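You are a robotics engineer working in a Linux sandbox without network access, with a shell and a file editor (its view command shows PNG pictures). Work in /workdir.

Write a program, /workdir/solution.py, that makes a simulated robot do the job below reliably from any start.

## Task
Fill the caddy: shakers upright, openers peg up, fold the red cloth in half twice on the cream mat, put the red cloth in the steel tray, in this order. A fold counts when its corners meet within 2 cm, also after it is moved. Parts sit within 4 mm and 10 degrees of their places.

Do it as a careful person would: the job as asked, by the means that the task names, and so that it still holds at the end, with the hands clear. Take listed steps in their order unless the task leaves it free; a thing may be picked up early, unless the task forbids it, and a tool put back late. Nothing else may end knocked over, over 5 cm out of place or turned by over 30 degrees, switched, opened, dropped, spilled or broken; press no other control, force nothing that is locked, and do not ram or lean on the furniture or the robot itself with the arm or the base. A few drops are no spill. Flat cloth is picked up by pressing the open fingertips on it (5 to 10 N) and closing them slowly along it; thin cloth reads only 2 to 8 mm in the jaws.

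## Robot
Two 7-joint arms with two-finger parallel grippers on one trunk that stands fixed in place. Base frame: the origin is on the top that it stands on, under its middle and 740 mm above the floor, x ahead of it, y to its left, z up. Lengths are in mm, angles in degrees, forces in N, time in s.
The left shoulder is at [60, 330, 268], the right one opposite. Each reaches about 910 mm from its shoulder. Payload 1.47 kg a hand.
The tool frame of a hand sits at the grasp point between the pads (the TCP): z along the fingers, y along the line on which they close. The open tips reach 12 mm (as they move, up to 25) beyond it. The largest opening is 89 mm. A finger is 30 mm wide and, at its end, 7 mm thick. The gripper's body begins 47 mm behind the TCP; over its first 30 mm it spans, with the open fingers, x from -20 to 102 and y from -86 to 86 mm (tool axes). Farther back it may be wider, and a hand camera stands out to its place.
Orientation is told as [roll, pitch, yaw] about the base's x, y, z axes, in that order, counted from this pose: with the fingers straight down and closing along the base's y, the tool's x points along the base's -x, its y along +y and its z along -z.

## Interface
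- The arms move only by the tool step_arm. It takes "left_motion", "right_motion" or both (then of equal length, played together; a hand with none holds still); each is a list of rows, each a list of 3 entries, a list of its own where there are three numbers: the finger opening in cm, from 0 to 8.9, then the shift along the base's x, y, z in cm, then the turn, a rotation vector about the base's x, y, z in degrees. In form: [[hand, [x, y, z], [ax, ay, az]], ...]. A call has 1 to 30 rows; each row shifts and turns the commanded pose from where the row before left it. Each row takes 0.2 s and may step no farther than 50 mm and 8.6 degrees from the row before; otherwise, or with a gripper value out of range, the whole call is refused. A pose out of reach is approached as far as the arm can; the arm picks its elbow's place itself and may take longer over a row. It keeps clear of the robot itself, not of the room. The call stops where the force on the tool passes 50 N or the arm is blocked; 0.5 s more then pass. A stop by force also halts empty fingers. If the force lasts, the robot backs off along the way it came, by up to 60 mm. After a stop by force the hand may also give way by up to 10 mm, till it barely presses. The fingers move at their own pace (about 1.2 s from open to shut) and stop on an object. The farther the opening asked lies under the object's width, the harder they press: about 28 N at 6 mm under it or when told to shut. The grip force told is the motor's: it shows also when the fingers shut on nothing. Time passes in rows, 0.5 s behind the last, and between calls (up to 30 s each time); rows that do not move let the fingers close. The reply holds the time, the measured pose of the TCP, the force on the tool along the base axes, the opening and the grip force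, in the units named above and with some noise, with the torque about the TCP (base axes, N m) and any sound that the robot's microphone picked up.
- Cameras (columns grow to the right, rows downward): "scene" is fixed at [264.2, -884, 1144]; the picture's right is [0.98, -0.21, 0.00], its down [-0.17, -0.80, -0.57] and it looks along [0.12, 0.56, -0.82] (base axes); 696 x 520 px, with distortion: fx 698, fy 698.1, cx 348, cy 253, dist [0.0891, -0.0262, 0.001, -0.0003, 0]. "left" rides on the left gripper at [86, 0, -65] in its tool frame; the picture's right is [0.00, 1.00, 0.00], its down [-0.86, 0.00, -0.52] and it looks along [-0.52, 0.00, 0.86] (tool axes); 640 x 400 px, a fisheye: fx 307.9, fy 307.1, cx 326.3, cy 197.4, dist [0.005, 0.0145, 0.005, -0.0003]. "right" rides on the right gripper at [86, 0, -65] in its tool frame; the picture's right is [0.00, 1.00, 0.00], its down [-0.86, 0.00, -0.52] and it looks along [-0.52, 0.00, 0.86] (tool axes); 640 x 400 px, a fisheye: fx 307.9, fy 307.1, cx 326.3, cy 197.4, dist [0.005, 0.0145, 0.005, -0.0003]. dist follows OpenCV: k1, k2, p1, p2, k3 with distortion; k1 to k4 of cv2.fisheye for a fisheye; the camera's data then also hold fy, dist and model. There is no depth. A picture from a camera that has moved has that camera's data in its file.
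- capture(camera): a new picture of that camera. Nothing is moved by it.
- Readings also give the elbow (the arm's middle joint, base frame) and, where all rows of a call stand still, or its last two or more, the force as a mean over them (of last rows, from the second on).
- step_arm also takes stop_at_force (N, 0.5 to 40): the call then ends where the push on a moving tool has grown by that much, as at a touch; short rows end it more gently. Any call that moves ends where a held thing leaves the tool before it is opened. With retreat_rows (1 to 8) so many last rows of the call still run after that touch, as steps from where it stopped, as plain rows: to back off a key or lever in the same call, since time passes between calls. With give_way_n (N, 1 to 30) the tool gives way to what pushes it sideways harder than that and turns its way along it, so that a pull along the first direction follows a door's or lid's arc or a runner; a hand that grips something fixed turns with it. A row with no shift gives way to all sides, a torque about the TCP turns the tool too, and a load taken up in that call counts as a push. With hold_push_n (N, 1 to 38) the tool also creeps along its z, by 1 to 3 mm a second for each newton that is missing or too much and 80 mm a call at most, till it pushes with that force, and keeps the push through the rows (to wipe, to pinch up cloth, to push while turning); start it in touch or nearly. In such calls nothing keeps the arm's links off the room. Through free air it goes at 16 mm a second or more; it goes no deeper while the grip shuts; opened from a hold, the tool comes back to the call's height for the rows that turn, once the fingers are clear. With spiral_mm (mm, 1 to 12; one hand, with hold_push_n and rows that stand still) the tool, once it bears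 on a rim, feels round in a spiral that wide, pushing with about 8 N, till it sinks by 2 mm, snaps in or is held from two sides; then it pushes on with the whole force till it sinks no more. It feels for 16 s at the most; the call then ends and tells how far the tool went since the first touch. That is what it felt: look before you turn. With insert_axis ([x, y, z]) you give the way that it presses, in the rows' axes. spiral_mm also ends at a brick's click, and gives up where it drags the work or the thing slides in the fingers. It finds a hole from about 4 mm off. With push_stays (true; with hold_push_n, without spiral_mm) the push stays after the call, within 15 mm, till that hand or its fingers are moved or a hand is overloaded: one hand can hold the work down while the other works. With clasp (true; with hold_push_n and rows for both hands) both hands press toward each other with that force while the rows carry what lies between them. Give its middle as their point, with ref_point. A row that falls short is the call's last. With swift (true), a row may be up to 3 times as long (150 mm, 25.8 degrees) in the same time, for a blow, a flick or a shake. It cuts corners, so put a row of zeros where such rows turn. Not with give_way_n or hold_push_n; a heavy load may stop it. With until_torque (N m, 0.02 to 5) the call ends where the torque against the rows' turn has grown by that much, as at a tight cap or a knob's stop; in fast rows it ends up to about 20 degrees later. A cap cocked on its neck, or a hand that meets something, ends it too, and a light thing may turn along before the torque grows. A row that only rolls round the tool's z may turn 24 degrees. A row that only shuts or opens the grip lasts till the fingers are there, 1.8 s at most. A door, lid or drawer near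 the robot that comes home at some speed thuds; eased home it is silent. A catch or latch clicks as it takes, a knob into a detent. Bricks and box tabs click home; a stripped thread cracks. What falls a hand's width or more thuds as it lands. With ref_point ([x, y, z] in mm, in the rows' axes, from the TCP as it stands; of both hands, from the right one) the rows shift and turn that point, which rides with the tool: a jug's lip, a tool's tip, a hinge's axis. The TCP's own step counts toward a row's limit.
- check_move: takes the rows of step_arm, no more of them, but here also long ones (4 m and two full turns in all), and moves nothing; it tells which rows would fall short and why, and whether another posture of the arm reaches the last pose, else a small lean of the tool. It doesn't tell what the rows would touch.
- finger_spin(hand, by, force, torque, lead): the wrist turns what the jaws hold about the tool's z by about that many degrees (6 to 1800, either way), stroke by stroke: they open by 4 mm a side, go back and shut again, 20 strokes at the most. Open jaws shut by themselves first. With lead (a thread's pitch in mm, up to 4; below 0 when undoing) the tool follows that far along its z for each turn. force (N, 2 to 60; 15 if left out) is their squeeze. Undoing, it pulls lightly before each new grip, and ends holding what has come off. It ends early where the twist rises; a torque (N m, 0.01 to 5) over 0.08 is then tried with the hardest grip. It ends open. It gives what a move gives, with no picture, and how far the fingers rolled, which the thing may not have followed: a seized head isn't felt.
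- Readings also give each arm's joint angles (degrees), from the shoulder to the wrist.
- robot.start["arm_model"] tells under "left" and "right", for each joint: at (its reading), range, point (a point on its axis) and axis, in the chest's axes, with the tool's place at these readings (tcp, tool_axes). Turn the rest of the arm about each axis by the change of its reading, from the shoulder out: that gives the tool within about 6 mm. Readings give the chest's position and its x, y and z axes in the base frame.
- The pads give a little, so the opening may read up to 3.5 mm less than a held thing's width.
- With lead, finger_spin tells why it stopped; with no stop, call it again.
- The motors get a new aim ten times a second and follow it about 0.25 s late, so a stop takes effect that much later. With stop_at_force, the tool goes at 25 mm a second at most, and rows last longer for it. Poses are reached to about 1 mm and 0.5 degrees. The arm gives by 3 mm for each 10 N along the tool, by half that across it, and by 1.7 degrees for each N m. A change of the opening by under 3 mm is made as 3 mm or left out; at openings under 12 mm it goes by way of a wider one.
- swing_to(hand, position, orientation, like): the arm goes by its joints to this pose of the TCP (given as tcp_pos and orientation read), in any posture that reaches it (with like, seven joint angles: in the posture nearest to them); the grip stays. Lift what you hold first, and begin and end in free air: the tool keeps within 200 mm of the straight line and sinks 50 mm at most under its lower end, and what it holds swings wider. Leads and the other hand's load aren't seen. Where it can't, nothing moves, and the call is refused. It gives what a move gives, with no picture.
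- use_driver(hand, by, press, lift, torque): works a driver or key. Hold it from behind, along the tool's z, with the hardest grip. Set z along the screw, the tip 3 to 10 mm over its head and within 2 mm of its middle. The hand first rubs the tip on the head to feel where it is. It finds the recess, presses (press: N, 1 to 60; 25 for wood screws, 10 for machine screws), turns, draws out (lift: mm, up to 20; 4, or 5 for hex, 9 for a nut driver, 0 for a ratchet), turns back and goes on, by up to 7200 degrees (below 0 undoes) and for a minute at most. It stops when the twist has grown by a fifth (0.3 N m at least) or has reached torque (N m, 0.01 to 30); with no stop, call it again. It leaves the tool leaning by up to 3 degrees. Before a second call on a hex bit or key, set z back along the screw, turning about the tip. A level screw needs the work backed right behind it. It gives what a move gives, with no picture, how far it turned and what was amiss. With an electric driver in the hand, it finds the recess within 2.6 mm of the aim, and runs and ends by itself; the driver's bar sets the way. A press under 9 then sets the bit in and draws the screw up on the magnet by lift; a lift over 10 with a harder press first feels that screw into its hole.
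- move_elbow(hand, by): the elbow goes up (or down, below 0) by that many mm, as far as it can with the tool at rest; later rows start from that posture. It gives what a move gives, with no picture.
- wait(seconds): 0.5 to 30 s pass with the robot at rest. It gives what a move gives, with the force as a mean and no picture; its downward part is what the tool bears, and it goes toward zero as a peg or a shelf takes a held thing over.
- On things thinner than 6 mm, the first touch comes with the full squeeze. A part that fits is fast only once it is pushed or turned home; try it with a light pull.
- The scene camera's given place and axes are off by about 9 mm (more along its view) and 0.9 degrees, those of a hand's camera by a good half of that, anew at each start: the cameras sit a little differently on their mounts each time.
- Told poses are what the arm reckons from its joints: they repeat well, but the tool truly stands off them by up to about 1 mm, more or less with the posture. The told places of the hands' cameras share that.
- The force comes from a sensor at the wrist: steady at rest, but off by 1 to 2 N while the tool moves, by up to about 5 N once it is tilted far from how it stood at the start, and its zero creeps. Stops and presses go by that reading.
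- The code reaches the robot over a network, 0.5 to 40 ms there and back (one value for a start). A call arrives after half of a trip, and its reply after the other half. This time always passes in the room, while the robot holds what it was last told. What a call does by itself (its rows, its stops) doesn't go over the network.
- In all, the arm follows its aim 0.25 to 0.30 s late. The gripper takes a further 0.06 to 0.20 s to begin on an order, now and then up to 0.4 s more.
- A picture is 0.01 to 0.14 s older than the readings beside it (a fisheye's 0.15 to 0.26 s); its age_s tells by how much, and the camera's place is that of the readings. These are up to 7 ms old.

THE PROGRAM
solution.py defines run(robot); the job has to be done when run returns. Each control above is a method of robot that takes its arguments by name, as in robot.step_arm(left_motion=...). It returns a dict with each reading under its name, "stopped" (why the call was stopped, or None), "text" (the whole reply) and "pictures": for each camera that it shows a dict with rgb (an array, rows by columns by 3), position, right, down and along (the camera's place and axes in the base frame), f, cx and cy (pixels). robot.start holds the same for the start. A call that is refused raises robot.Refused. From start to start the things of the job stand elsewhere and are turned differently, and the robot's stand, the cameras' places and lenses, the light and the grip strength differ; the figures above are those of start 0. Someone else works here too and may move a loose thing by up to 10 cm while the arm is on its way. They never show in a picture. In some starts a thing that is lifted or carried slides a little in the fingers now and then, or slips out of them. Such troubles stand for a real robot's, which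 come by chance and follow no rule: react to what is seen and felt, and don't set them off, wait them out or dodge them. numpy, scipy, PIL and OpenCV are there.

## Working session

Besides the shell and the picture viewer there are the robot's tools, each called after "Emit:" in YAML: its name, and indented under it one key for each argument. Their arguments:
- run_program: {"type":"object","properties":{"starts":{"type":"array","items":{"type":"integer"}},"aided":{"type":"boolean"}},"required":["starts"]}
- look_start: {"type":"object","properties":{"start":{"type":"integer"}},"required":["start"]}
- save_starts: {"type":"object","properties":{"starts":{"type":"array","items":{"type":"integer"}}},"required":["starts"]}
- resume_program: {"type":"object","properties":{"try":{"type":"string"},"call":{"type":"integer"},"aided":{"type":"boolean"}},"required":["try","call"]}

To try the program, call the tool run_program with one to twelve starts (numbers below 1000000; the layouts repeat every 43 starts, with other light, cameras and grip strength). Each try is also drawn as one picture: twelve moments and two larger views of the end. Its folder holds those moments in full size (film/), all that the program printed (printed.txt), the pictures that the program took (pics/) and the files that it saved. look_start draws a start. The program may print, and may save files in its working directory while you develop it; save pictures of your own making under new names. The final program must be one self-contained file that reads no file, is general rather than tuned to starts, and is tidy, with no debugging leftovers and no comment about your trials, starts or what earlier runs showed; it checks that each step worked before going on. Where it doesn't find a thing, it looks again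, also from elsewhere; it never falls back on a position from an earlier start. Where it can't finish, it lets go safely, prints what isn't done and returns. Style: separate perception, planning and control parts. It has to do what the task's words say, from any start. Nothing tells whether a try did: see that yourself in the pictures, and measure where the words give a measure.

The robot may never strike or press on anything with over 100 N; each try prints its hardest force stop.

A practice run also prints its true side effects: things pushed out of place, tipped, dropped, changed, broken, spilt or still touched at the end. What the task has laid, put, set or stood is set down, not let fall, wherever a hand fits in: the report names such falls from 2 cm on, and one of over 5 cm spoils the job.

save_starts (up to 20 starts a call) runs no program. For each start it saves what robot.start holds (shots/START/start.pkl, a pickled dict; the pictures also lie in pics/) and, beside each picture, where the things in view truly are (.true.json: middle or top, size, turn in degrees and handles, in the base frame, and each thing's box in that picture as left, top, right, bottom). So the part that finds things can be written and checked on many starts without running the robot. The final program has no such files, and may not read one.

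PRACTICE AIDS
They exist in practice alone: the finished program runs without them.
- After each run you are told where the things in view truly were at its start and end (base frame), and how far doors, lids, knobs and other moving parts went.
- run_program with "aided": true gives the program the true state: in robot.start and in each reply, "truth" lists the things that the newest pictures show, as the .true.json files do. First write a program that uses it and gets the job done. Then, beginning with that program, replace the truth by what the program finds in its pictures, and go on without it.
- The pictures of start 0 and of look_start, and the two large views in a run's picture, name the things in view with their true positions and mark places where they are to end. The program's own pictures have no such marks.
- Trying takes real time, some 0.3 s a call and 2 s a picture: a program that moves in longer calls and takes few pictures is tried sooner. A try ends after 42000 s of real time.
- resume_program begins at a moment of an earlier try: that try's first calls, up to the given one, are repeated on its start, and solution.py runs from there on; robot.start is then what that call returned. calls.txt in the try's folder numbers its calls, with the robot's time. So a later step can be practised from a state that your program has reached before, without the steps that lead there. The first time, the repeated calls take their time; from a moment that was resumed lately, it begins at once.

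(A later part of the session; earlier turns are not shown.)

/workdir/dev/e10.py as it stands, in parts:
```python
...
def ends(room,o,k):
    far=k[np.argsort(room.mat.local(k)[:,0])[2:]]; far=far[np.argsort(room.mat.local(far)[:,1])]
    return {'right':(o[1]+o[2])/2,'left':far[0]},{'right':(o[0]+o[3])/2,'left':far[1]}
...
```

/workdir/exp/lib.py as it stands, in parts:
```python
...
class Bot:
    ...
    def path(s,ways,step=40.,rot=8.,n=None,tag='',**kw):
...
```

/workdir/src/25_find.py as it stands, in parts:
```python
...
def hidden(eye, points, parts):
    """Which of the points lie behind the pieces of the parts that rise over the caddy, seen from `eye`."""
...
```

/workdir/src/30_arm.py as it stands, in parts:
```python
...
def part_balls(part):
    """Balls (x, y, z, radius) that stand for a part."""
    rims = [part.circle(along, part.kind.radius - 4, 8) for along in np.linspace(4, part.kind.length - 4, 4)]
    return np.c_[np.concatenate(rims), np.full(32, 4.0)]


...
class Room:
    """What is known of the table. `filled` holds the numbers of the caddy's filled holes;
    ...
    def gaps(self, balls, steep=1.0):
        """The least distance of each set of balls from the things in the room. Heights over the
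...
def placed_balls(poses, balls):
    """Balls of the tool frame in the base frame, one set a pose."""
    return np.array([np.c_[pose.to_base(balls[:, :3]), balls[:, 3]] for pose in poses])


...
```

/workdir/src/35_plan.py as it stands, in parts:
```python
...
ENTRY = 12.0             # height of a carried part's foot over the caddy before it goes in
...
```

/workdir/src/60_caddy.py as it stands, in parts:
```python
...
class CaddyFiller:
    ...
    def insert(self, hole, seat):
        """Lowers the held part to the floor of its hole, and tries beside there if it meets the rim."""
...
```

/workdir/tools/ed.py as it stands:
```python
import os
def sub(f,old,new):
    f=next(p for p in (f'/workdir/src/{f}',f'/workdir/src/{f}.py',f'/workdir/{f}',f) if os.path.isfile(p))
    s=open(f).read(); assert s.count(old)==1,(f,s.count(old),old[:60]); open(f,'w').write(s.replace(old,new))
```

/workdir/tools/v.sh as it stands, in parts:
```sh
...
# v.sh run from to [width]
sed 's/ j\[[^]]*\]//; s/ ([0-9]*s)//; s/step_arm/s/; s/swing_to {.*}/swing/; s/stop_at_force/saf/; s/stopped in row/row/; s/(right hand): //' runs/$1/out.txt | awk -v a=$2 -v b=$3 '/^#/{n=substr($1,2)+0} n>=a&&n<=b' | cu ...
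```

```bash
cd /workdir; for n in 032 033 034 035; do echo == $n; python3 tools/st.py $n 2>&1 | cut -c1-260; done
```

```text
== 032
0: HEM_ARCS={'right':99,'left':99} HEM_SHORT={'right':30.0,'left':40.0} nocaddy=1 w2.9/2.9 |1 L[-9,5] R[-7,4] w6.1/14.1 |2 *15/18* 0[-9,5] 1[-7,13] 2[-1,5] z[6,15,18,5] w4.4/24.9 |2 *14/17* 0[-7,6] 1[-5,13] 2[1,4] z[6,15,18,5] tray[[-78,-76],[104,-55],[96,79],
1: HEM_ARCS={'right':75,'left':75} HEM_SHORT={'right':30.0,'left':28.0} nocaddy=1 w2.7/2.7 |1 L[-11,5] R[-6,3] w6.3/12.4 |2 *19/21* 0[-10,6] 1[-16,11] 2[-11,2] z[6,14,16,5] w3.6/24.4 |2 *19/20* 0[-8,5] 1[-17,8] 2[-15,-3] z[7,13,18,5] tray[[-95,-61],[93,-71],[1
2: HEM_ARCS={'right':55,'left':55} HEM_SHORT={'right':30.0,'left':28.0} nocaddy=1 w2.7/2.7 |1 L[-10,3] R[-3,1] w6.8/8.8 |2 *19/20* 0[-10,4] 1[-16,10] 2[-14,-1] z[6,12,17,5] w3.2/24.8 |2 *16/18* 0[-7,3] 1[-15,6] 2[-10,-8] z[7,14,17,5] tray[[-90,-71],[97,-66],[7
3: HEM_ARCS={'right':90,'left':60} HEM_SHORT={'right':30.0,'left':28.0} nocaddy=1 w2.8/2.8 |1 L[-10,5] R[-7,2] w6.8/13.2 |2 *16/18* 0[-9,5] 1[-10,12] 2[-4,2] z[7,14,19,5] w4.0/25.2 |2 *14/17* 0[-7,3] 1[-10,10] 2[-1,2] z[7,14,19,5] tray[[-88,-88],[98,-61],[77,8
4: HEM_ARCS={'right':75,'left':75} HEM_SHORT={'right':30.0,'left':28.0} nocaddy=1 w3.2/2.9 |1 L[-11,5] R[-8,4] w6.4/14.0 |2 *20/21* 0[-10,4] 1[-16,13] 2[-6,4] z[6,12,19,5] w4.4/24.8 |2 *17/18* 0[-6,7] 1[-5,13] 2[6,0] z[7,16,18,5] tray[[-93,-75],[92,-67],[92,73
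5: HEM_ARCS={'right':42,'left':42} HEM_SHORT={'right':30.0,'left':28.0} nocaddy=1 w2.7/2.7 |1 L[-12,4] R[-7,1] w7.2/4.5 |2 *17/18* 0[-12,4] 1[-14,9] 2[-8,0] z[6,13,18,5] w4.5/24.9 |2 *13/16* 0[-9,2] 1[-9,7] 2[2,1] z[7,15,18,5] tray[[-80,-94],[101,-53],[73,78],
7: HEM_ARCS={'right':55,'left':55} HEM_SHORT={'right':30.0,'left':28.0} nocaddy=1 w2.9/2.9 |1 L[-10,6] R[-8,3] w6.4/4.8 |2 *16/18* 0[-9,5] 1[-10,13] 2[-3,3] z[7,14,19,5] w3.5/24.8 |2 *16/17* 0[-4,3] 1[-6,8] 2[3,-6] z[7,14,19,5] tray[[-73,-74],[98,-46],[102,71]
8: HEM_ARCS={'right':75,'left':75} HEM_SHORT={'right':30.0,'left':40.0} nocaddy=1 w2.9/2.9 |1 L[-11,4] R[-8,3] w6.4/10.8 |2 *13/20* 0[-9,6] 1[-12,4] 2[-7,-6] z[4,15,20,4] w7.2/24.8 |2 *17/21* 0[-9,3] 1[-10,-2] 2[0,-11] z[7,15,20,5] tray[[-72,-87],[108,-50],[88
10: HEM_ARCS={'right':90,'left':60} HEM_SHORT={'right':30.0,'left':28.0} nocaddy=1 w2.9/2.9 |1 L[-11,5] R[-8,3] w6.5/13.9 |2 *18/20* 0[-9,6] 1[-12,13] 2[-4,4] z[6,13,18,5] w4.1/24.7 |2 *15/17* 0[-1,7] 1[-7,13] 2[1,4] z[7,13,18,5] tray[[-81,-39],[91,-64],[121,8
13: HEM_ARCS={'right':42,'left':42} HEM_SHORT={'right':30.0,'left':28.0} nocaddy=1 w2.8/2.4 |1 L[-9,5] R[-7,3] w6.9/13.6 |2 *12/16* 0[-11,5] 1[-11,6] 2[-6,-5] z[5,13,17,4] w6.9/24.4 |2 *17/20* 0[-8,3] 1[-6,3] 2[3,-9] z[7,14,17,5] tray[[-73,-88],[105,-50],[91,8
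20: HEM_ARCS={'right':75,'left':75} HEM_SHORT={'right':30.0,'left':40.0} nocaddy=1 w2.7/2.3 |1 L[-11,5] R[-5,2] w6.1/12.2 |2 *14/17* 0[-10,6] 1[-13,6] 2[-5,-5] z[6,15,19,5] w6.1/24.7 |2 *17/22* 0[-9,4] 1[-11,-1] 2[1,-10] z[6,14,20,5] tray[[-68,-95],[111,-60],[
31: HEM_ARCS={'right':99,'left':99} HEM_SHORT={'right':30.0,'left':28.0} w2.9/2.6 |1 L[-11,4] R[-7,3] w6.4/4.8 |2 *18/21* 0[-9,5] 1[-16,9] 2[-11,-1] z[6,16,18,5] w2.9/25.0 |2 *15/17* 0[-6,5] 1[-13,7] 2[-7,-6] z[7,14,17,5] tray[[-87,-79],[99,-63],[67,102],[-97,
== 033
9: CORNER_TURN=20.0 TOW_YAW=100.0 nocaddy=1 w2.9/2.9 |1 L[-11,1] R[-1,0] w6.4/6.4 |2 *15/20* 0[-11,1] 1[-14,6] 2[-14,-4] z[6,8,19,5] w4.1/24.4 |2 *13/17* 0[-9,4] 1[-4,7] 2[-8,-5] z[7,7,18,5] tray[[-73,-44],[104,-78],[147,56],[-36,106]]
11: CORNER_TURN=20.0 TOW_YAW=100.0 nocaddy=1 w3.0/3.0 |1 L[-11,4] R[-7,3] w6.7/12.9 |2 *16/18* 0[-10,4] 1[-12,11] 2[-6,2] z[7,13,18,5] w7.0/24.8 |2 *13/16* 0[-9,2] 1[-6,4] 2[2,-5] z[7,14,17,5] tray[[-68,-103],[110,-48],[73,82],[-107,27]]
14: CORNER_TURN=38.0 TOW_YAW=100.0 nocaddy=1 w2.7/3.0 |1 L[-9,5] R[-8,3] w6.5/14.1 |2 *15/18* 0[-10,5] 1[-10,11] 2[-1,3] z[6,15,18,5] w6.5/25.1 |2 *14/17* 0[-8,3] 1[-6,3] 2[5,-3] z[7,15,17,5] tray[[-70,-124],[108,-49],[55,75],[-117,3]]
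15: CORNER_TURN=20.0 TOW_YAW=100.0 nocaddy=1 w2.7/2.7 |1 L[-10,5] R[-8,3] w5.9/14.0 |2 *16/19* 0[-10,5] 1[-12,11] 2[-3,4] z[6,15,18,5] w5.9/25.0 |2 *13/16* 0[-9,4] 1[-9,9] 2[2,2] z[7,14,16,5] tray[[-80,-105],[105,-60],[72,74],[-110,27]]
16: CORNER_TURN=38.0 TOW_YAW=100.0 nocaddy=1 w2.9/2.9 |1 L[-10,5] R[-9,4] w8.4/13.6 |2 *18/19* 0[-9,4] 1[-13,13] 2[-3,4] z[7,11,18,5] w7.2/25.2 |2 *12/13* 0[-8,3] 1[-10,4] 2[-1,-4] z[7,11,16,5] tray[[-68,-105],[111,-49],[63,80],[-109,17]]
17: CORNER_TURN=10.0 TOW_YAW=90.0 nocaddy=1 corner=(34.0,8.0,5.0) CORNER_HELD=34.0 w2.9/2.9 |1 L[-12,4] R[-7,3] w6.5/13.1 |2 *16/18* 0[-12,5] 1[-15,6] 2[-9,-3] z[6,14,17,5] w4.0/25.3 |2 *15/17* 0[-12,4] 1[-14,4] 2[-9,-6] z[6,14,17,5] tray[[-80,-64],[98,-57],[9
18: CORNER_TURN=10.0 TOW_YAW=90.0 nocaddy=1 corner=(34.0,8.0,5.0) CORNER_HELD=34.0 w2.8/2.8 |1 L[-9,5] R[-8,3] w6.5/3.5 |2 *14/17* 0[-8,6] 1[-10,9] 2[1,1] z[7,15,19,5] w6.8/24.5 |2 *14/17* 0[-9,4] 1[-9,7] 2[4,2] z[7,15,18,5] tray[[-86,-104],[94,-52],[54,78],[-
22: CORNER_TURN=20.0 TOW_YAW=100.0 nocaddy=1 w2.8/2.8 |1 L[-10,2] R[-5,2] w6.9/12.7 |2 *17/18* 0[-10,3] 1[-14,9] 2[-10,-2] z[6,13,19,5] w12.5/25.2 |2 *16/21* 0[-10,2] 1[-13,2] 2[-8,-13] z[6,14,19,5] tray[[-75,-104],[108,-60],[83,75],[-103,40]]
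24: CORNER_TURN=38.0 TOW_YAW=100.0 nocaddy=1 w2.8/2.8 |1 L[-11,3] R[-6,1] w6.4/14.0 |2 *16/18* 0[-13,3] 1[-13,9] 2[-7,0] z[6,13,18,5] w6.8/25.2 |2 *11/16* 0[-11,-1] 1[-8,1] 2[-1,-7] z[6,14,18,5] tray[[-74,-107],[109,-50],[68,78],[-110,20]]
25: CORNER_TURN=20.0 TOW_YAW=100.0 nocaddy=1 w2.9/2.9 |1 L[-10,6] R[-9,4] w6.1/13.7 |2 *15/18* 0[-9,5] 1[-11,11] 2[-1,1] z[6,15,19,5] w6.8/24.3 |2 *15/18* 0[-9,4] 1[-6,4] 2[4,-3] z[7,15,17,5] tray[[-67,-118],[111,-52],[70,74],[-108,17]]
27: CORNER_TURN=38.0 TOW_YAW=100.0 nocaddy=1 w2.8/3.2 |1 L[-10,6] R[-9,4] w9.2/13.2 |2 *20/20* 0[-10,4] 1[-10,17] 2[-3,10] z[7,10,20,5] w6.5/25.2 |2 *14/18* 0[-8,1] 1[-7,10] 2[2,-1] z[7,11,21,5] tray[[-69,-99],[113,-58],[94,75],[-90,49]]
28: CORNER_TURN=10.0 TOW_YAW=90.0 nocaddy=1 corner=(34.0,8.0,5.0) CORNER_HELD=34.0 w2.8/2.8 |1 L[-11,4] R[-7,3] w6.4/13.6 |2 *21/23* 0[-11,4] 1[-12,18] 2[-4,7] z[6,14,18,5] w3.6/24.4 |2 *17/22* 0[-6,6] 1[-5,16] 2[-1,6] z[6,19,18,5] tray[[-94,-35],[89,-80],[123
== 034
19:  w2.8/2.8 |1 L[-11,3] R[-6,2] w5.2/13.6 |2 *17/19* 0[-11,2] 1[-13,11] 2[-5,-1] z[6,14,17,5] w6.8/25.2 |2 *15/18* 0[-9,1] 1[-6,4] 2[1,-9] z[6,15,17,5] tray[[-94,-101],[91,-62],[71,68],[-113,45]]
21:  w2.7/2.7 |1 L[-10,4] R[-8,2] w6.5/13.5 |2 *16/19* 0[-9,5] 1[-10,12] 2[0,5] z[6,15,18,5] w6.8/24.8 |2 *14/18* 0[-7,5] 1[-6,5] 2[5,-2] z[7,15,18,5] tray[[-110,-102],[77,-84],[70,52],[-132,31]]
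23:  w2.9/2.4 |1 L[-11,5] R[-8,2] w6.7/14.1 |2 *17/20* 0[-11,3] 1[-13,11] 2[-4,2] z[6,16,18,5] w6.1/24.8 |2 *13/18* 0[-8,3] 1[-4,8] 2[4,-2] z[6,16,18,5] tray[[-94,-102],[89,-67],[74,66],[-109,47]]
26:  w2.7/2.7 |1 L[-10,7] R[-9,5] w7.5/3.7 |2 *15/16* 0[-11,5] 1[-12,9] 2[-2,1] z[6,10,18,5] w7.5/24.8 |2 *13/18* 0[-10,4] 1[-8,5] 2[-2,-6] z[6,10,18,5] tray[[-90,-104],[94,-63],[72,71],[-113,36]]
29:  w2.8/2.8 |1 L[-14,4] R[-7,1] w6.4/13.6 |2 *15/18* 0[-14,4] 1[-15,3] 2[-6,-5] z[6,15,19,5] w7.2/24.8 |2 *16/20* 0[-12,2] 1[-10,-1] 2[1,-8] z[7,15,18,5] tray[[-84,-100],[96,-58],[69,73],[-115,35]]
30:  w2.9/2.9 |1 L[-8,6] R[-9,6] w7.2/3.2 |2 *16/18* 0[-8,7] 1[-10,12] 2[0,3] z[7,13,20,5] w7.6/25.2 |2 *14/18* 0[-7,7] 1[-6,7] 2[4,-2] z[7,11,18,5] tray[[-96,-102],[89,-65],[65,70],[-136,29]]
32:  w2.8/2.8 |1 L[-11,3] R[-6,2] w6.9/13.1 |2 *16/19* 0[-10,5] 1[-13,10] 2[-7,3] z[7,14,17,5] w6.4/24.4 |2 *11/15* 0[-8,3] 1[-8,3] 2[-1,-5] z[7,14,17,5] tray[[-89,-102],[93,-59],[66,75],[-138,27]]
33:  w2.8/2.8 |1 L[-7,7] R[-10,5] w5.2/14.0 |2 *21/21* 0[-7,6] 1[-10,18] 2[-1,8] z[7,7,19,5] w4.4/24.8 |2 *16/20* 0[-7,6] 1[0,15] 2[9,3] z[7,7,19,5] tray[[-96,-93],[88,-68],[78,66],[-108,49]]
34:  w2.7/2.7 |1 L[-10,4] R[-6,2] w6.0/13.2 |2 *18/20* 0[-10,3] 1[-14,11] 2[-6,1] z[7,13,18,5] w6.0/25.2 |2 *16/18* 0[-8,4] 1[-6,7] 2[2,-6] z[7,15,19,5] tray[[-95,-102],[89,-67],[74,65],[-112,44]]
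35:  w2.7/2.7 |1 L[-11,2] R[-6,2] w6.3/12.0 |2 *15/17* 0[-10,4] 1[-13,7] 2[-9,-3] z[6,14,18,5] w7.2/25.2 |2 *13/17* 0[-8,3] 1[-8,0] 2[-3,-9] z[6,14,17,5] tray[[-87,-105],[97,-68],[72,68],[-112,32]]
36:  w2.9/2.9 |1 L[-11,5] R[-8,3] w6.5/14.0 |2 *15/18* 0[-10,4] 1[-11,10] 2[-1,1] z[6,15,19,5] w6.8/24.8 |2 *12/16* 0[-8,4] 1[-8,5] 2[1,-4] z[7,14,17,5] tray[[-86,-104],[100,-61],[74,72],[-111,35]]
37:  w2.8/2.8 |1 L[-10,5] R[-8,3] w6.4/13.6 |2 *18/20* 0[-10,5] 1[-15,10] 2[-3,3] z[6,14,18,5] w7.1/24.4 |2 *13/16* 0[-8,5] 1[-8,3] 2[2,-4] z[7,15,16,5] tray[[-91,-102],[94,-58],[64,75],[-118,31]]
== 035
/workdir/runs/035_start0 -
/workdir/runs/035_start5 -
/workdir/runs/035_start7 -
/workdir/runs/035_start12 -
/workdir/runs/035_start14 -
/workdir/runs/035_start21 -
/workdir/runs/035_start22 -
/workdir/runs/035_start24 -
/workdir/runs/035_start31 -
/workdir/runs/035_start37 -
/workdir/runs/035_start39 -
/workdir/runs/035_start42 -
```

```bash
cd /workdir; for n in 022 023 024 025 026 027 028 029 030 031; do echo == $n; python3 tools/st.py $n 2>&1 | grep -v ' -$' | sed 's/|2.*//; s/nocaddy=1//' | cut -c1-170; done
```

```text
== 022
0: hem=(24,7,6,10) w2.9/3.2 |1 L[-10,2] R[-4,1] w2.1/2.1 
1: hem=(27,7,6,10) w2.7/2.7 |1 L[-8,4] R[-5,3]
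2: hem=(24,5,6,10) w2.7/2.7 |1 L[-6,4] R[-3,4] w2.4/2.4 
4: hem=(24,7,6,10) w2.3/2.9 |1 L[-11,3] R[-5,1] w2.0/2.0 
5: hem=(27,5,6,10)
7: hem=(27,7,6,10) w2.4/2.9 |1 L[-8,4] R[-6,4] w1.9/2.4 
9: hem=(24,7,10,10) w2.9/2.9 |1 L[-11,3] R[-4,2] w2.0/2.3
12: hem=(27,7,10,10) w2.8/2.8 |1 L[-8,4] R[-4,4] w2.0/2.4
13: hem=(27,9,6,10) w2.8/2.8 |1 L[-6,27] R[-36,26]
14: hem=(24,9,6,10) w2.7/2.7 |1 L[-10,3] R[-3,2] w1.9/1.9 
22: hem=(30,7,6,10)
23: hem=(30,5,6,10) w2.4/2.4 |1 L[-6,28] R[-37,27]
== 023
0:  w2.5/2.9 |1 L[-10,2] R[-5,3] w7.6/2.5 
1: ir=30 sp=(0,3) TOW_HEIGHT=60.0 w2.7/2.7 |1 L[-9,3] R[-5,3] w7.6/2.3 
2: ir=45 sp=(0,10) TOW_WAY=((-85.0,20.0),(-72.0,-90.0)) w2.7/2.7 |1 L[-10,3] R[-2,2]
3: ir=45 sp=(5,5) HEM_LEAN=30.0 TOW_WAY=((-85.0,20.0),(-72.0,-90.0)) TOW_HEIGHT=60.0 w2.8/2.8 |1 L[-9,3] R[-4,4] w2.4/2.0 
4: ir=60 sp=(8,8) w2.9/2.9 |1 L[-11,4] R[-6,3] w2.3/2.9 
5: ir=60 sp=(4,14) TOW_HEIGHT=60.0 w2.7/2.7 |1 L[-9,4] R[-4,3] w2.1/2.4 
7: ir=95 single=1 HEM_LEAN=35.0 TOW_HEIGHT=60.0 w2.9/2.9 |1 L[-11,3] R[-4,2]
8: ir=80 single=1 w2.9/2.3 |1 L[-5,4] R[-4,4] w2.3/24.4 
9: ir=70 sp=(10,12) TOW_WAY=((-85.0,20.0),(-72.0,-90.0)) w2.9/2.9 |1 L[-10,4] R[-3,3] w2.0/2.3 
11: ir=95 single=1 TOW_WAY=((-85.0,20.0),(-72.0,-90.0)) w3.0/3.0 |1 L[-10,3] R[-3,2]
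13: ir=70 sp=(10,12) HEM_BRUSH=14.0 TOW_HEIGHT=80.0 w2.8/2.8 |1 L[-11,4] R[-6,3] w2.0/2.0 
14: ir=80 sp=(12,14) TOW_WAY=((-85.0,20.0),(-72.0,-90.0)) TOW_HEIGHT=60.0 w2.7/2.7 |1 L[-10,2] R[-3,3]
== 024
0: sk=(0,0) SMOOTH=(28,12,36,4,22) w2.9/2.5 |1 L[-86,46] R[-7,-20] w2.9/2.5 
1: sk=(40,1) hem=(33,4,6,21) ir=33 w2.7/2.7 |1 L[-10,3] R[-2,2] w3.1/2.3 
2: sk=(0,0) SMOOTH=(28,0,36,4,22) w2.7/2.7 |1 L[-11,2] R[-4,1] w6.0/2.4 
3: sk=(25,0) ir=36 w2.8/2.8 |1 L[-11,3] R[-5,3] w3.2/2.4 
4: sk=(15,0) SMOOTH=(40,12,48,4,22) w2.9/2.9 |1 L[-11,2] R[-4,1] w6.0/2.3 
5: sk=(0,0) SMOOTH=(34,16,38,4,22) w2.7/2.7 |1 L[-104,11] R[-19,-15] w2.7/2.4 
9: sk=(25,0) w2.3/2.3 |1 L[-10,7] R[-6,7] w3.2/2.9 
12: sk=(15,0) SMOOTH=(30,18,36,2.5,22) w2.8/2.8 |1 L[-11,3] R[-2,2] w4.8/2.4 
13: sk=(25,0) hem=(34,4,6,14) ir=33 w2.8/2.8 |1 L[-9,5] R[-8,5] w13.2/2.4 
14: sk=(15,1) w3.0/2.7 |1 L[-10,3] R[-3,2] w13.3/2.7 
22: sk=(25,1) w2.8/2.8 |1 L[-11,3] R[-4,3]
23: sk=(15,1) ir=35 w3.2/2.9 |1 L[-9,5] R[0,4] w3.5/2.4 
== 025
1: h=(3,1.5,20,1) l=(3,0,0,1) w2.7/2.7 |1 L[-20,1] R[-10,1] w2.7/2.3 
2: h=(2,1.5,12) w2.7/2.7 |1 L[-20,3] R[-8,2] w4.1/7.1 
3: h=(3,1.5,30,1) l=(3,0,0,1) w2.8/2.8 |1 L[-10,3] R[-6,3] w4.8/2.4 
4: h=(2,1.5,12,1) l=(3,0,0,1) w2.9/2.9 |1 L[-12,6] R[-18,6] w2.9/2.3 
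5: h=(3,1.5,30) w2.7/2.7 |1 L[-14,5] R[-19,5] w2.7/2.4 
9: p=(38,5) w2.9/2.9 |1 L[-11,3] R[-6,4] w3.5/2.3 
12: h=(3,0,20) l=(0,0) w2.8/2.8 |1 L[-16,4] R[-16,6] w2.4/2.4 
13: p=(52,9) w2.8/2.4 |1 L[-13,4] R[-14,4] w2.8/7.6 
14: h=(1,1.5,20) l=(0,0) w2.7/2.7 |1 L[-11,4] R[-11,4] w2.7/2.7 
22: h=(5,1.5,20) l=(8,0) w2.8/2.4 |1 L[-10,5] R[-11,5] w2.8/2.4 
23: h=(5,1.5,28) p=(44,5) w3.2/2.9 |1 L[-17,10] R[-16,9]
== 026
0: h=(3,2,20) p=(36,5) l=(-12,0) w2.9/2.9 |1 L[-9,4] R[-6,4] w0.0/2.1 
1: h=(3,-2,20) p=(36,5) l=(3,0) w2.7/2.7 |1 L[-9,5] R[-7,4] w3.1/2.3 
2: h=(3,-6,20) p=(44,7) l=(-12,0) w2.7/2.7 |1 L[-11,3] R[-6,2] w2.7/2.0 
3: h=(3,2,20) p=(44,7) l=(3,0) w2.8/2.8 |1 L[-11,4] R[-7,3] w3.6/8.0 
4: h=(3,-2,20) p=(44,7) l=(-12,0) w3.2/2.3 |1 L[-11,3] R[-6,1] w3.6/2.0 
5: h=(3,-6,20) p=(44,7) l=(3,0) w2.7/2.7 |1 L[-11,3] R[-6,3] w3.3/2.4 
9: h=(3,2,20) p=(36,5) l=(3,0) w2.9/2.9 |1 L[-9,6] R[-6,4] w0.3/1.2 
12: h=(3,-2,20) p=(36,5) l=(-12,0) w2.8/2.8 |1 L[-9,4] R[-6,4] w2.8/2.0 
13: h=(3,-6,20) p=(36,5) l=(3,0) w2.8/2.4 |1 L[-6,5] R[-6,5] w0.0/2.4 
14: h=(3,2,20) p=(44,7) l=(-12,0) w2.7/2.7 |1 L[-10,3] R[-7,3] w3.4/1.9 
22: h=(3,-2,20) p=(44,7) l=(3,0) w2.8/2.8 |1 L[-10,6] R[-9,4] w2.8/7.6 
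23: h=(3,-6,20) p=(36,5) l=(-12,0) w2.9/2.9 |1 L[-10,6] R[-8,4] w0.8/1.9 
== 027
0: ir=22 w2.9/2.9 |1 L[-11,4] R[-7,3] w7.2/2.5 
1: ir=26 PAT=(9,0,5) w2.7/2.3 |1 L[-12,1] R[-5,1] w6.7/2.3 
2: ir=30 w2.7/2.7 |1 L[-10,5] R[-7,2] w6.8/2.4 
3: ir=22 PAT=(9,5,3) RIM_HEIGHT=60.0 w3.2/2.8 |1 L[-9,7] R[-9,5] w6.4/2.4 
4: ir=26 w2.3/2.9 |1 L[-8,6] R[-9,5] w6.8/2.3 
5: ir=18 PAT=(9,3,5) RIM_HEIGHT=85.0 w2.7/3.3 |1 L[-24,-6] R[-6,-7] w2.7/2.4 
9: ir=22 PAT=(5,8,5) w2.9/2.9 |1 L[-11,3] R[-5,1] w6.4/2.3 
12: ir=30 PAT=(9,15,8) w2.8/2.8 |1 L[-11,4] R[-6,4] w6.8/2.8 
13: ir=26 RIM_HEIGHT=85.0 w2.8/2.8 |1 L[-11,6] R[-7,4] w6.9/2.4 
14: ir=26 PAT=(13,10,5) RIM_HEIGHT=60.0 w2.7/2.7 |1 L[-9,6] R[-8,4] w7.2/2.3 
22: ir=22 HEM_HELD=28.0 w2.8/2.8 |1 L[-10,6] R[-8,5] w6.9/2.4 
23: ir=26 HEM_HELD=28.0 w2.9/2.9 |1 L[-7,7] R[-11,5] w6.7/2.4 
== 028
0: il=171 w2.9/2.5 |1 L[-11,5] R[-8,2] w6.8/2.5 
1: il=181 w2.7/2.7 |1 L[-11,4] R[-6,1] w6.7/2.3 
2: il=171 PAT1=(25,34,15) w2.7/2.7 |1 L[-11,4] R[-7,3] w6.8/2.4 
3: il=181 PAT1=(25,34,15) w2.8/2.8 |1 L[-11,4] R[-6,3] w6.8/2.4 
4: il=171 LEFT=(0,40) w2.9/2.9 |1 L[-10,6] R[-8,3] w8.1/2.9 
5: il=181 LEFT=(0,40) w2.7/2.4 |1 L[-31,2] R[-4,-2] w2.7/2.4 
9: il=161 w2.9/2.9 |1 L[-11,5] R[-8,4] w6.7/2.3 
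12: il=187 PAT1=(32,17,0) w2.8/2.8 |1 L[-9,5] R[-7,3] w7.2/2.0 
13: il=171 PAT1=(32,17,0) LEFT=(7,27) w2.8/2.8 |1 L[-12,4] R[-6,2] w6.9/2.4 
14: il=181 PAT1=(20,22,0) LEFT=(7,27) w3.0/3.0 |1 L[-10,3] R[-4,3] w6.5/2.3 
22: il=161 PAT1=(32,17,0) LEFT=(0,40) w2.8/2.8 |1 L[-19,5] R[-3,1] w6.9/2.0 
23: il=171 PAT1=(20,22,0) LEFT=(-30,45) w2.9/2.9 |1 L[-10,7] R[-7,4] w1.9/2.4 
== 029
43: END1=(22,30,14,30) w2.9/2.9 |1 L[-7,6] R[-5,3] w7.2/2.3 
44: END1=(22,40,16,40) w2.8/2.8 |1 L[-9,3] R[-6,3] w6.6/2.1 
45: END1=(35,30,30,30)
46: END1=(45,15,40,15) w2.8/2.8 |1 L[-14,4] R[-11,4] w6.8/2.8 
47: END1=(45,15,40,15) w2.8/2.8 |1 L[-13,4] R[-11,3] w6.9/2.3 
48: END1=(45,30,40,30) w2.7/2.7 |1 L[-12,3] R[-5,4] w2.7/2.4 
49: END1=(30,40,25,40) w2.7/2.7 |1 L[-10,3] R[-5,3] w6.7/2.3 
50:  w2.9/2.9 |1 L[-11,4] R[-6,3] w7.6/2.5 
55: END1=(60,15,55,15) w2.9/2.9 |1 L[-13,5] R[-11,4]
56: END1=(60,5,55,5) w2.7/2.7 |1 L[-15,5] R[-13,4] w6.3/2.7 
57: END1=(60,30,55,30) w2.9/2.9 |1 L[-13,3] R[-8,2] w6.4/2.4 
== 030
6: SINK=5 CREASE_LEANS=(30,15) hem=(48,6,36,4) ir=38  stop=1 w2.9/2.3 |1 L[-8,13] R[-27,11]
8: SINK=6.5 hem=(48,10,36,4) ir=38  stop=1 w2.9/2.9 |1 L[-16,6] R[-25,6] w6.4/0.0
11: SINK=5 CREASE_LEANS=(30,15) cl=15 hem=(48,10,36,3) ir=38  stop=1 w3.0/3.0 |1 L[-18,4] R[-10,4] w7.0/2.2
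15: SINK=6.5 cl=15 hem=(48,10,36,5) ir=38  stop=1 w2.7/2.7 |1 L[-21,3] R[-11,3] w7.0/2.7
16: CREASE_LEANS=(30,15) cl=15 hem=(48,6,36,5) ir=38  stop=1 w2.9/2.9 |1 L[-8,6] R[-6,4] w3.2/2.3
17: SINK=6.5 DRAG=60 hem=(48,6,36,3) ir=38  stop=1 w2.9/2.9 |1 L[-16,8] R[-26,8] w3.6/3.2
18: SINK=5 CREASE_LEANS=(30,15) hem=(48,15,36,4) ir=38  stop=1 w2.5/2.8 |1 L[-14,8] R[-23,9] w12.8/2.5
21: SINK=5 CREASE_LEANS=(30,15) cl=15 hem=(48,15,36,3) ir=38  stop=1 w2.7/2.7 |1 L[-22,6] R[-21,5] w5.7/2.7
29: SINK=6.5 hem=(56,10,44,3.3) ir=38  stop=1 w2.8/2.8 |1 L[-15,2] R[-8,1]
30: CREASE_LEANS=(30,15) cl=15 hem=(56,6,44,3.3) ir=38  stop=1 w2.9/2.9 |1 L[-10,2] R[-4,2] w7.2/3.6
35: SINK=6.5 DRAG=60 hem=(48,10,36,4) ir=38  stop=1 w2.7/2.4 |1 L[-7,10] R[-21,9] w3.6/3.3
41: SINK=6.5 cl=15 hem=(48,4,36,4) ir=38  stop=1 w2.9/2.9 |1 L[-17,8] R[-25,7]
== 031
```

```bash
cd /workdir; cp -r src exp/src_037; sed -n 230,374p src/25_find.py; cat src/02_geometry.py
```

```text
    return cells


def find_parts(pictures, kind, floor, others=()):
    """The parts of this kind that the pictures show apart from the others, the surest first.
    floor(points) tells the height on which a part would rest there."""
    grid = Grid(PARTS_MIDDLE, PARTS_SIZE, 2.5)
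    near_table = ndimage.uniform_filter(mean_share(pictures, ["table", "cloth"], grid.points), 55) > 0.15
    grid.points[..., 2] = floor(grid.points)
    lying, angles = lying_scores(pictures, kind, grid)
    on_mat = grid.points[..., 2] == MAT_TOP                      # whose border looks like a lying salt shaker
    guesses = []
    for cell in peaks(lying * near_table * ~on_mat, grid, 5) + peaks(lying * near_table * on_mat, grid, 2):
        for axis in (heading(angles[cell]), -heading(angles[cell])):
            guesses.append(Part(kind, grid.points[cell] + UP * kind.radius - axis * kind.body / 2, axis))
    if kind is not OPENER:
        standing = shaker_scores(pictures, kind, grid) * near_table
        guesses += [Part(kind, grid.points[cell], UP) for cell in peaks(standing, grid, 6)]
    fits = [fit_part(pictures, guess, (4.0, 2.0)) for guess in guesses]
    # From one side a standing shaker looks like a lying one, so the lying one has to fit better.
    fits = [(part, score * (1.0 if part.upright or kind is OPENER else 0.85)) for part, score in fits]
    found = []
    for part, score in sorted(fits, key=lambda fit: -fit[1]):
        rests = not part.upright or abs(floor(part.foot) - part.foot[2]) < 10
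        apart = all(np.linalg.norm(part.middle - other.middle) > kind.radius + other.kind.radius - 3
                    for other in (*others, *found))
        if score > 0.55 and rests and apart:
            found.append(part)
    return found


def fit_cap(picture, kind, top, reach=14.0):
    """The middle of a shaker's cap near `top`, from its nine holes, and how well they match."""
    spacing = 0.36 * kind.radius
    grid = Grid(top, (2 * reach + 4 * spacing,) * 2, 0.3)
    view = picture.sample(picture.brightness, grid.points)
    if np.isnan(view).mean() > 0.3:
        return top, 0.0
    view = np.nan_to_num(view - np.nanmean(view)).astype(np.float32)
    view -= cv2.GaussianBlur(view, (0, 0), spacing * 0.6 / grid.pitch)
    near = np.linalg.norm(grid.points - top, axis=2) <= reach
    found = []
    for angle in range(0, 90, 5):
        along, across = kernel_axes(1.95 * spacing, grid.pitch, angle)
        disc = np.hypot(along, across) <= 1.95 * spacing
        holes = sum(np.exp(-((along - i * spacing) ** 2 + (across - j * spacing) ** 2) / 2.6)
                    for i, j in itertools.product((-1, 0, 1), repeat=2))
        kernel = disc * (holes[disc].mean() - holes)
        spread = correlate(view ** 2, disc) - correlate(view, disc) ** 2 / disc.sum()
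        scores = correlate(view, kernel) / np.sqrt(np.maximum(spread, 1e-2) * (kernel ** 2).sum())
        found.append(peak(np.where(near, scores, -1.0)))
    cell, score = max(found, key=lambda item: item[1])
    return grid.place(cell), score


def measure_part(pictures, part):
    """A part measured from close by, or None if the pictures do not show it well.
    A shaker is told by the holes in its cap, and by its outline only from several sides."""
    outline, agreement = fit_part(pictures, part, (4.0, 2.0, 1.0, 0.5))
    if part.upright:
        top, score = fit_cap(pictures[-1], part.kind, part.foot + UP * CAP_HOLES_HEIGHT)
        foot = level(top, part.foot[2])
        if score > 0.6 or (score > 0.4 and agreement > 0.5 and np.linalg.norm(foot - outline.foot) < 3):
            return replace(part, foot=foot)
    return outline if agreement > 0.65 and (len(pictures) > 1 or not part.upright) else None


def filled_holes(pictures, caddy):
    """The holes in which any of the pictures from above shows their parts."""
    filled = set()
    for hole in range(len(HOLES)):
        part = seated(caddy, hole)
        top = ring(part.foot + UP * part.kind.length, 0.65 * part.kind.head_radius, 16)
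        if any(mean_share([picture], [part.kind.head_colour], top).mean() > 0.5 for picture in pictures):
            filled.add(hole)
    return frozenset(filled)


def cloth_mask(pictures, grid):
    """The cells of a grid that the cloth covers, its white stripes included."""
    red = (mean_share(pictures, ["cloth"], grid.points) > 0.5).astype(np.uint8)
    red = cv2.morphologyEx(red, cv2.MORPH_OPEN, np.ones((int(4 / grid.pitch) | 1,) * 2, np.uint8))
    bridge = cv2.getStructuringElement(cv2.MORPH_ELLIPSE, (int(30 / grid.pitch) | 1,) * 2)
    labels, count = ndimage.label(cv2.morphologyEx(red, cv2.MORPH_CLOSE, bridge))
    if not count:
        return np.zeros_like(red, bool)
    return ndimage.binary_fill_holes(labels == 1 + np.argmax(np.bincount(labels.ravel())[1:]))


def find_wall(pictures, mat):
    """The table's end behind the mat, where the wall stands; its angle points into the wall."""
    ahead = Placed(level(mat.middle, 0), mat.angle)
    distances = np.arange(MAT_SIZE[0] / 2 + 20, 900, 4.0)
    lanes = ahead.at(*np.meshgrid(distances, np.linspace(-100, 100, 9)))
    green = np.median(mean_share(pictures, ["table"], lanes), axis=0) > 0.4
    return Placed(ahead.at(distances[np.argmax(np.cumsum(green - 0.5))]), mat.angle)


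def outermost(points, direction):
    return points[np.argsort(points @ heading(direction))[-12:]].mean(axis=0) + heading(direction) * 2


def find_cloth(pictures, near, angle):
    """The cloth near a place, at that place's height, or None if the pictures do not show all of
    its corners. These are counted from the side that runs about along `angle`."""
    grid = Grid(near, (640, 640), 1.0)
    points = grid.points[cloth_mask(pictures, grid)]
    if len(points) < 5000:
        return None
    angle += wrap(4 * (cv2.minAreaRect(points[:, :2].astype(np.float32))[2] - angle)) / 4
    corners = np.array([outermost(points, angle + turn) for turn in (-135, -45, 45, 135)])
    round_corners = np.concatenate([ring(corner, 10.0, 8) for corner in corners])
    return Cloth(corners) if (mean_share(pictures, COLOURS, round_corners) > 0).all() else None


def find_cloth_corner(picture, near, direction):
    """The cloth's corner that points in a direction, if it is in view near a place; else None."""
    grid = Grid(near, (130, 130), 1.0, direction - 45)
    points = grid.points[cloth_mask([picture], grid)]
    if len(points) < 1500:
        return None
    corner = outermost(points, direction)
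    in_view = np.isfinite(picture.share(["cloth"], ring(corner, 10.0, 8))).all()
    return corner if in_view and np.linalg.norm(corner - near) < 35 else None


def cloth_shift(picture, cloth, corners):
    """How far these corners of the cloth lie from where they were; None if none of them shows near there."""
    course = bearing(cloth.corners[1] - cloth.corners[0])
    seen = {k: find_cloth_corner(picture, cloth.corners[k], course - 135 + 90 * k) for k in corners}
    shifts = [corner - cloth.corners[k] for k, corner in seen.items() if corner is not None]
    return np.mean(shifts, axis=0) if shifts else None


def find_cloth_edge(picture, point, direction):
    """The cloth's straight edge that faces roughly in a direction: how far it is from a point and
    by how much it is turned from that direction. None if it is not in view."""
    grid = Grid(point + heading(direction) * 80, (260, 340), 1.0, direction)
    inside, in_view = cloth_mask([picture], grid), np.isfinite(picture.share(["cloth"], grid.points))
    outline = grid.points[inside & ~ndimage.binary_erosion(inside) & ndimage.binary_erosion(in_view, iterations=3)]
    distances, turns = np.arange(70.0, 160.0), np.arange(-45.0, 31.0)
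    spans = (outline - point) @ np.array([heading(direction + turn) for turn in turns]).T
    votes = np.array([np.clip(6 - abs(spans - distance), 0, 4).sum(axis=0) for distance in distances])
    row, column = np.unravel_index(votes.argmax(), votes.shape)
    return (distances[row], turns[column]) if votes.max() > 200 and turns[column] < 25 else None


# ---------------------------------------------------------------- geometry

def heading(angle):
    """Level unit vector at an angle from the base's x."""
    return np.array([np.cos(np.radians(angle)), np.sin(np.radians(angle)), 0.0])


def bearing(vector):
    return np.degrees(np.arctan2(vector[1], vector[0]))


def unit(vector):
    return vector / np.linalg.norm(vector, axis=-1, keepdims=True)


def level(point, z):
    """The point moved to height z."""
    return np.array([point[0], point[1], z], float)


def ring(middle, radius, count):
    return middle + radius * np.array([heading(360 * k / count) for k in range(count)])


def wrap(angle):
    return (angle + 180.0) % 360.0 - 180.0


@dataclass(frozen=True)
class Pose:
    """A pose of the tool. With a positive tilt the camera's side of the hand is raised."""
    point: np.ndarray
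    yaw: float
    tilt: float = 0.0
    roll: float = 0.0

    @property
    def axes(self):
        turn = Rotation.from_euler("xyz", [self.roll, self.tilt, self.yaw], degrees=True)
        return turn.as_matrix() @ np.diag([-1.0, 1.0, -1.0])

    def moved(self, shift):
        return replace(self, point=self.point + shift)

    def at_height(self, z):
        return replace(self, point=level(self.point, z))

    def carrying(self, tool_point, place):
        """The same orientation, with a point of the tool frame at the given place."""
        return replace(self, point=place - self.axes @ tool_point)

    def turned(self, turn, pivot):
        """The pose turned about a point by a rotation vector of the base frame."""
        rotation = Rotation.from_rotvec(turn, degrees=True)
        angles = rotation * Rotation.from_euler("xyz", [self.roll, self.tilt, self.yaw], degrees=True)
        roll, tilt, yaw = angles.as_euler("xyz", degrees=True)
        return Pose(pivot + rotation.apply(self.point - pivot), self.yaw + wrap(yaw - self.yaw), tilt, roll)

    def to_base(self, tool_points):
        return tool_points @ self.axes.T + self.point

    def to_tool(self, points):
        return (points - self.point) @ self.axes

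    def towards(self, other, share):
        ends = [(p.point, p.yaw, p.tilt, p.roll) for p in (self, other)]
        return Pose(*(a + share * (b - a) for a, b in zip(*ends)))

    def turn_to(self, other):
        return Rotation.from_matrix(other.axes @ self.axes.T).as_rotvec(degrees=True)
```

```bash
cd /workdir; (time python3 tools/cp.py $(seq 0 21) > /tmp/cp_old_a.txt 2>&1 &  python3 tools/cp.py $(seq 22 42) > /tmp/cp_old_b.txt 2>&1; wait); cat /tmp/cp_old_a.txt /tmp/cp_old_b.txt
```

```text
0 0:5.1 2:3.1 4:2.0 1:6.6 3:6.3
1 0:3.7 2:1.5 4:4.3 1:9.9 3:8.4
2 0:4.3 2:2.1 4:0.1 1:8.7 3:6.9
3 0:4.5 2:2.0 4:0.1 1:7.1 3:6.7
4 0:0.1 2:0.1 4:2.0 1:6.8 3:7.1
5 0:6.4 2:2.6 4:0.8 1:9.3 3:6.7
6 4:4.4 2:2.3 0:4.0 3:8.2(5s) 1:6.5
7 0:0.1 2:0.3 4:0.0 1:5.4 3:5.8
8 0:3.6 2:2.8 4:0.1 1:8.2 3:7.7
9 0:0.4 2:3.2 4:0.1 1:6.2 3:5.6
10 0:0.5 2:0.1 4:0.1 1:6.9 3:6.9
11 0:3.2 2:1.2 4:2.2 1:7.8 3:6.3
12 0:3.8 2:1.7 4:0.1 1:6.9 3:5.9
13 0:0.1 2:1.9 4:0.1 1:5.9 3:5.2
14 0:5.4 2:2.8 4:2.9 1:7.9 3:7.1
15 0:5.2 2:2.5 4:0.1 1:6.7 3:8.4
16 0:4.7 2:3.8 4:1.1 1:8.4 3:6.5
17 0:5.4 2:2.0 4:3.3 1:8.5 3:8.3
18 0:5.0 2:2.4 4:0.5 1:9.7 3:6.8
19 0:0.9 2:4.2 4:0.1 1:6.2 3:5.6
20 0:2.7 2:0.0 4:0.6 1:6.5 shunt:8.8(7s) 3:5.8
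21 0:6.6 2:3.3 4:1.1 1:8.7 3:7.3
22 4:3.0 2:4.2 0:1.7 3:7.6(6s) 1:9.3
23 4:1.5 2:1.2 0:0.4 3:8.6 1:6.2
24 0:0.1 2:3.6 4:0.1 1:5.7 3:5.1
25 0:3.9 2:1.0 4:0.1 1:8.8 3:5.2
26 0:4.3 2:4.3 4:0.0 1:6.1 3:6.7
27 0:1.1 2:0.2 4:0.0 1:5.4 3:6.3
28 0:2.0 2:0.1 4:0.1 1:7.5 3:6.6
29 4:3.1 2:1.7 0:5.0 3:8.9 1:6.0
30 0:3.3 2:5.3 4:0.1 1:8.0 3:6.5
31 0:3.0 2:3.7 4:0.1 1:7.5 shunt:9.3(8s) 3:6.2
32 0:4.7 2:1.2 4:0.1 1:7.3 3:7.2
33 0:5.0 2:2.1 4:0.2 1:7.7 3:7.2
34 4:0.2 2:2.9 0:1.0 3:8.4(5s) 1:6.7
35 0:5.1 2:4.1 4:1.2 1:8.6 3:9.0
36 0:0.1 2:1.0 4:0.1 1:5.6 3:4.8
37 0:4.0 2:1.9 4:0.1 1:7.7 3:6.9
38 0:3.3 2:1.2 4:2.9 1:7.0(4s) 3:8.2
39 4:3.7 2:2.8 0:4.0 3:8.3(7s) 1:9.5
40 0:4.7 2:0.6 4:4.4 1:6.6 3:6.1
41 0:3.7 2:4.2 4:1.5 1:7.7 3:7.9
42 0:3.7 2:3.3 4:0.6 1:7.2 3:8.2
real	3m51.007s
user	3m48.428s
sys	0m0.175s
```

```bash
cd /workdir; cat > /tmp/e1.py <<'EOF'
import sys; sys.path.insert(0,'/workdir/tools')
from ed import sub
sub('35_plan','''SWINGS = (0.0, 25.0, -25.0)
''','''SLIDE = 22.0             # how far a carried part may slide down in the fingers and still pass over the others
SWINGS = (0.0, 25.0, -25.0)
''')
sub('35_plan','''def plan_carry(arm, room, load, start, joints, goal):
    """The lowest clear way on which the hand brings its load to a pose, and the posture there; or None."""
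    for rise in (0, 20, 45, 75, 110):
''','''def clears(room, load, poses):
    """Whether a load is clear of the room in all of these poses."""
    balls = placed_balls(poses, part_balls(load))
    slid = np.maximum(balls - (0, 0, SLIDE, 0), (-np.inf, -np.inf, 5, 0))
    parts = Room(loose=(*room.loose, *room.seated), allowance=room.allowance)
    return room.gaps(balls).min() >= ENTRY - 3 and parts.gaps(slid).min() >= 0


def plan_carry(arm, room, load, start, joints, goal):
    """The lowest clear way on which the hand brings its load to a pose, and the posture there; or None."""
    for rise in (0, 20, 45, 62, 80, 110):
''')
sub('35_plan','''        if room.gaps(placed_balls([ends[0], *across], part_balls(load))).min() >= ENTRY - 3:
''','''        if clears(room, load, [ends[0], *across]):
''')
sub('35_plan','''not hidden(eye, rim, [held, *room.seated]).any() and room.gaps(part_balls(held)) > ENTRY - 3):''',
'''not hidden(eye, rim, [held, *room.seated]).any() and clears(room, load, [pose])):''')
EOF
python3 /tmp/e1.py; (time python3 tools/cp.py $(seq 0 21) > /tmp/cp_new_a.txt 2>&1 &  python3 tools/cp.py $(seq 22 42) > /tmp/cp_new_b.txt 2>&1; wait); diff <(cat /tmp/cp_old_?.txt | sed 's/([0-9]*s)//g') <(cat /tmp/cp_new_?.txt| sed 's/([0-9]*s)//g')
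```

```text
30c30
< 29 4:3.1 2:1.7 0:5.0 3:8.9 1:6.0
---
> 29 4:3.1 2:1.7 0:5.0 3:8.7 1:6.0
41c41
< 40 0:4.7 2:0.6 4:4.4 1:6.6 3:6.1
---
> 40 0:4.7 2:0.6 4:4.4 1:7.6 3:6.1
43c43
< 42 0:3.7 2:3.3 4:0.6 1:7.2 3:8.2
---
> 42 0:3.7 2:3.3 4:0.6 1:7.4 3:8.2
real	3m55.576s
user	3m54.025s
sys	0m0.148s
```

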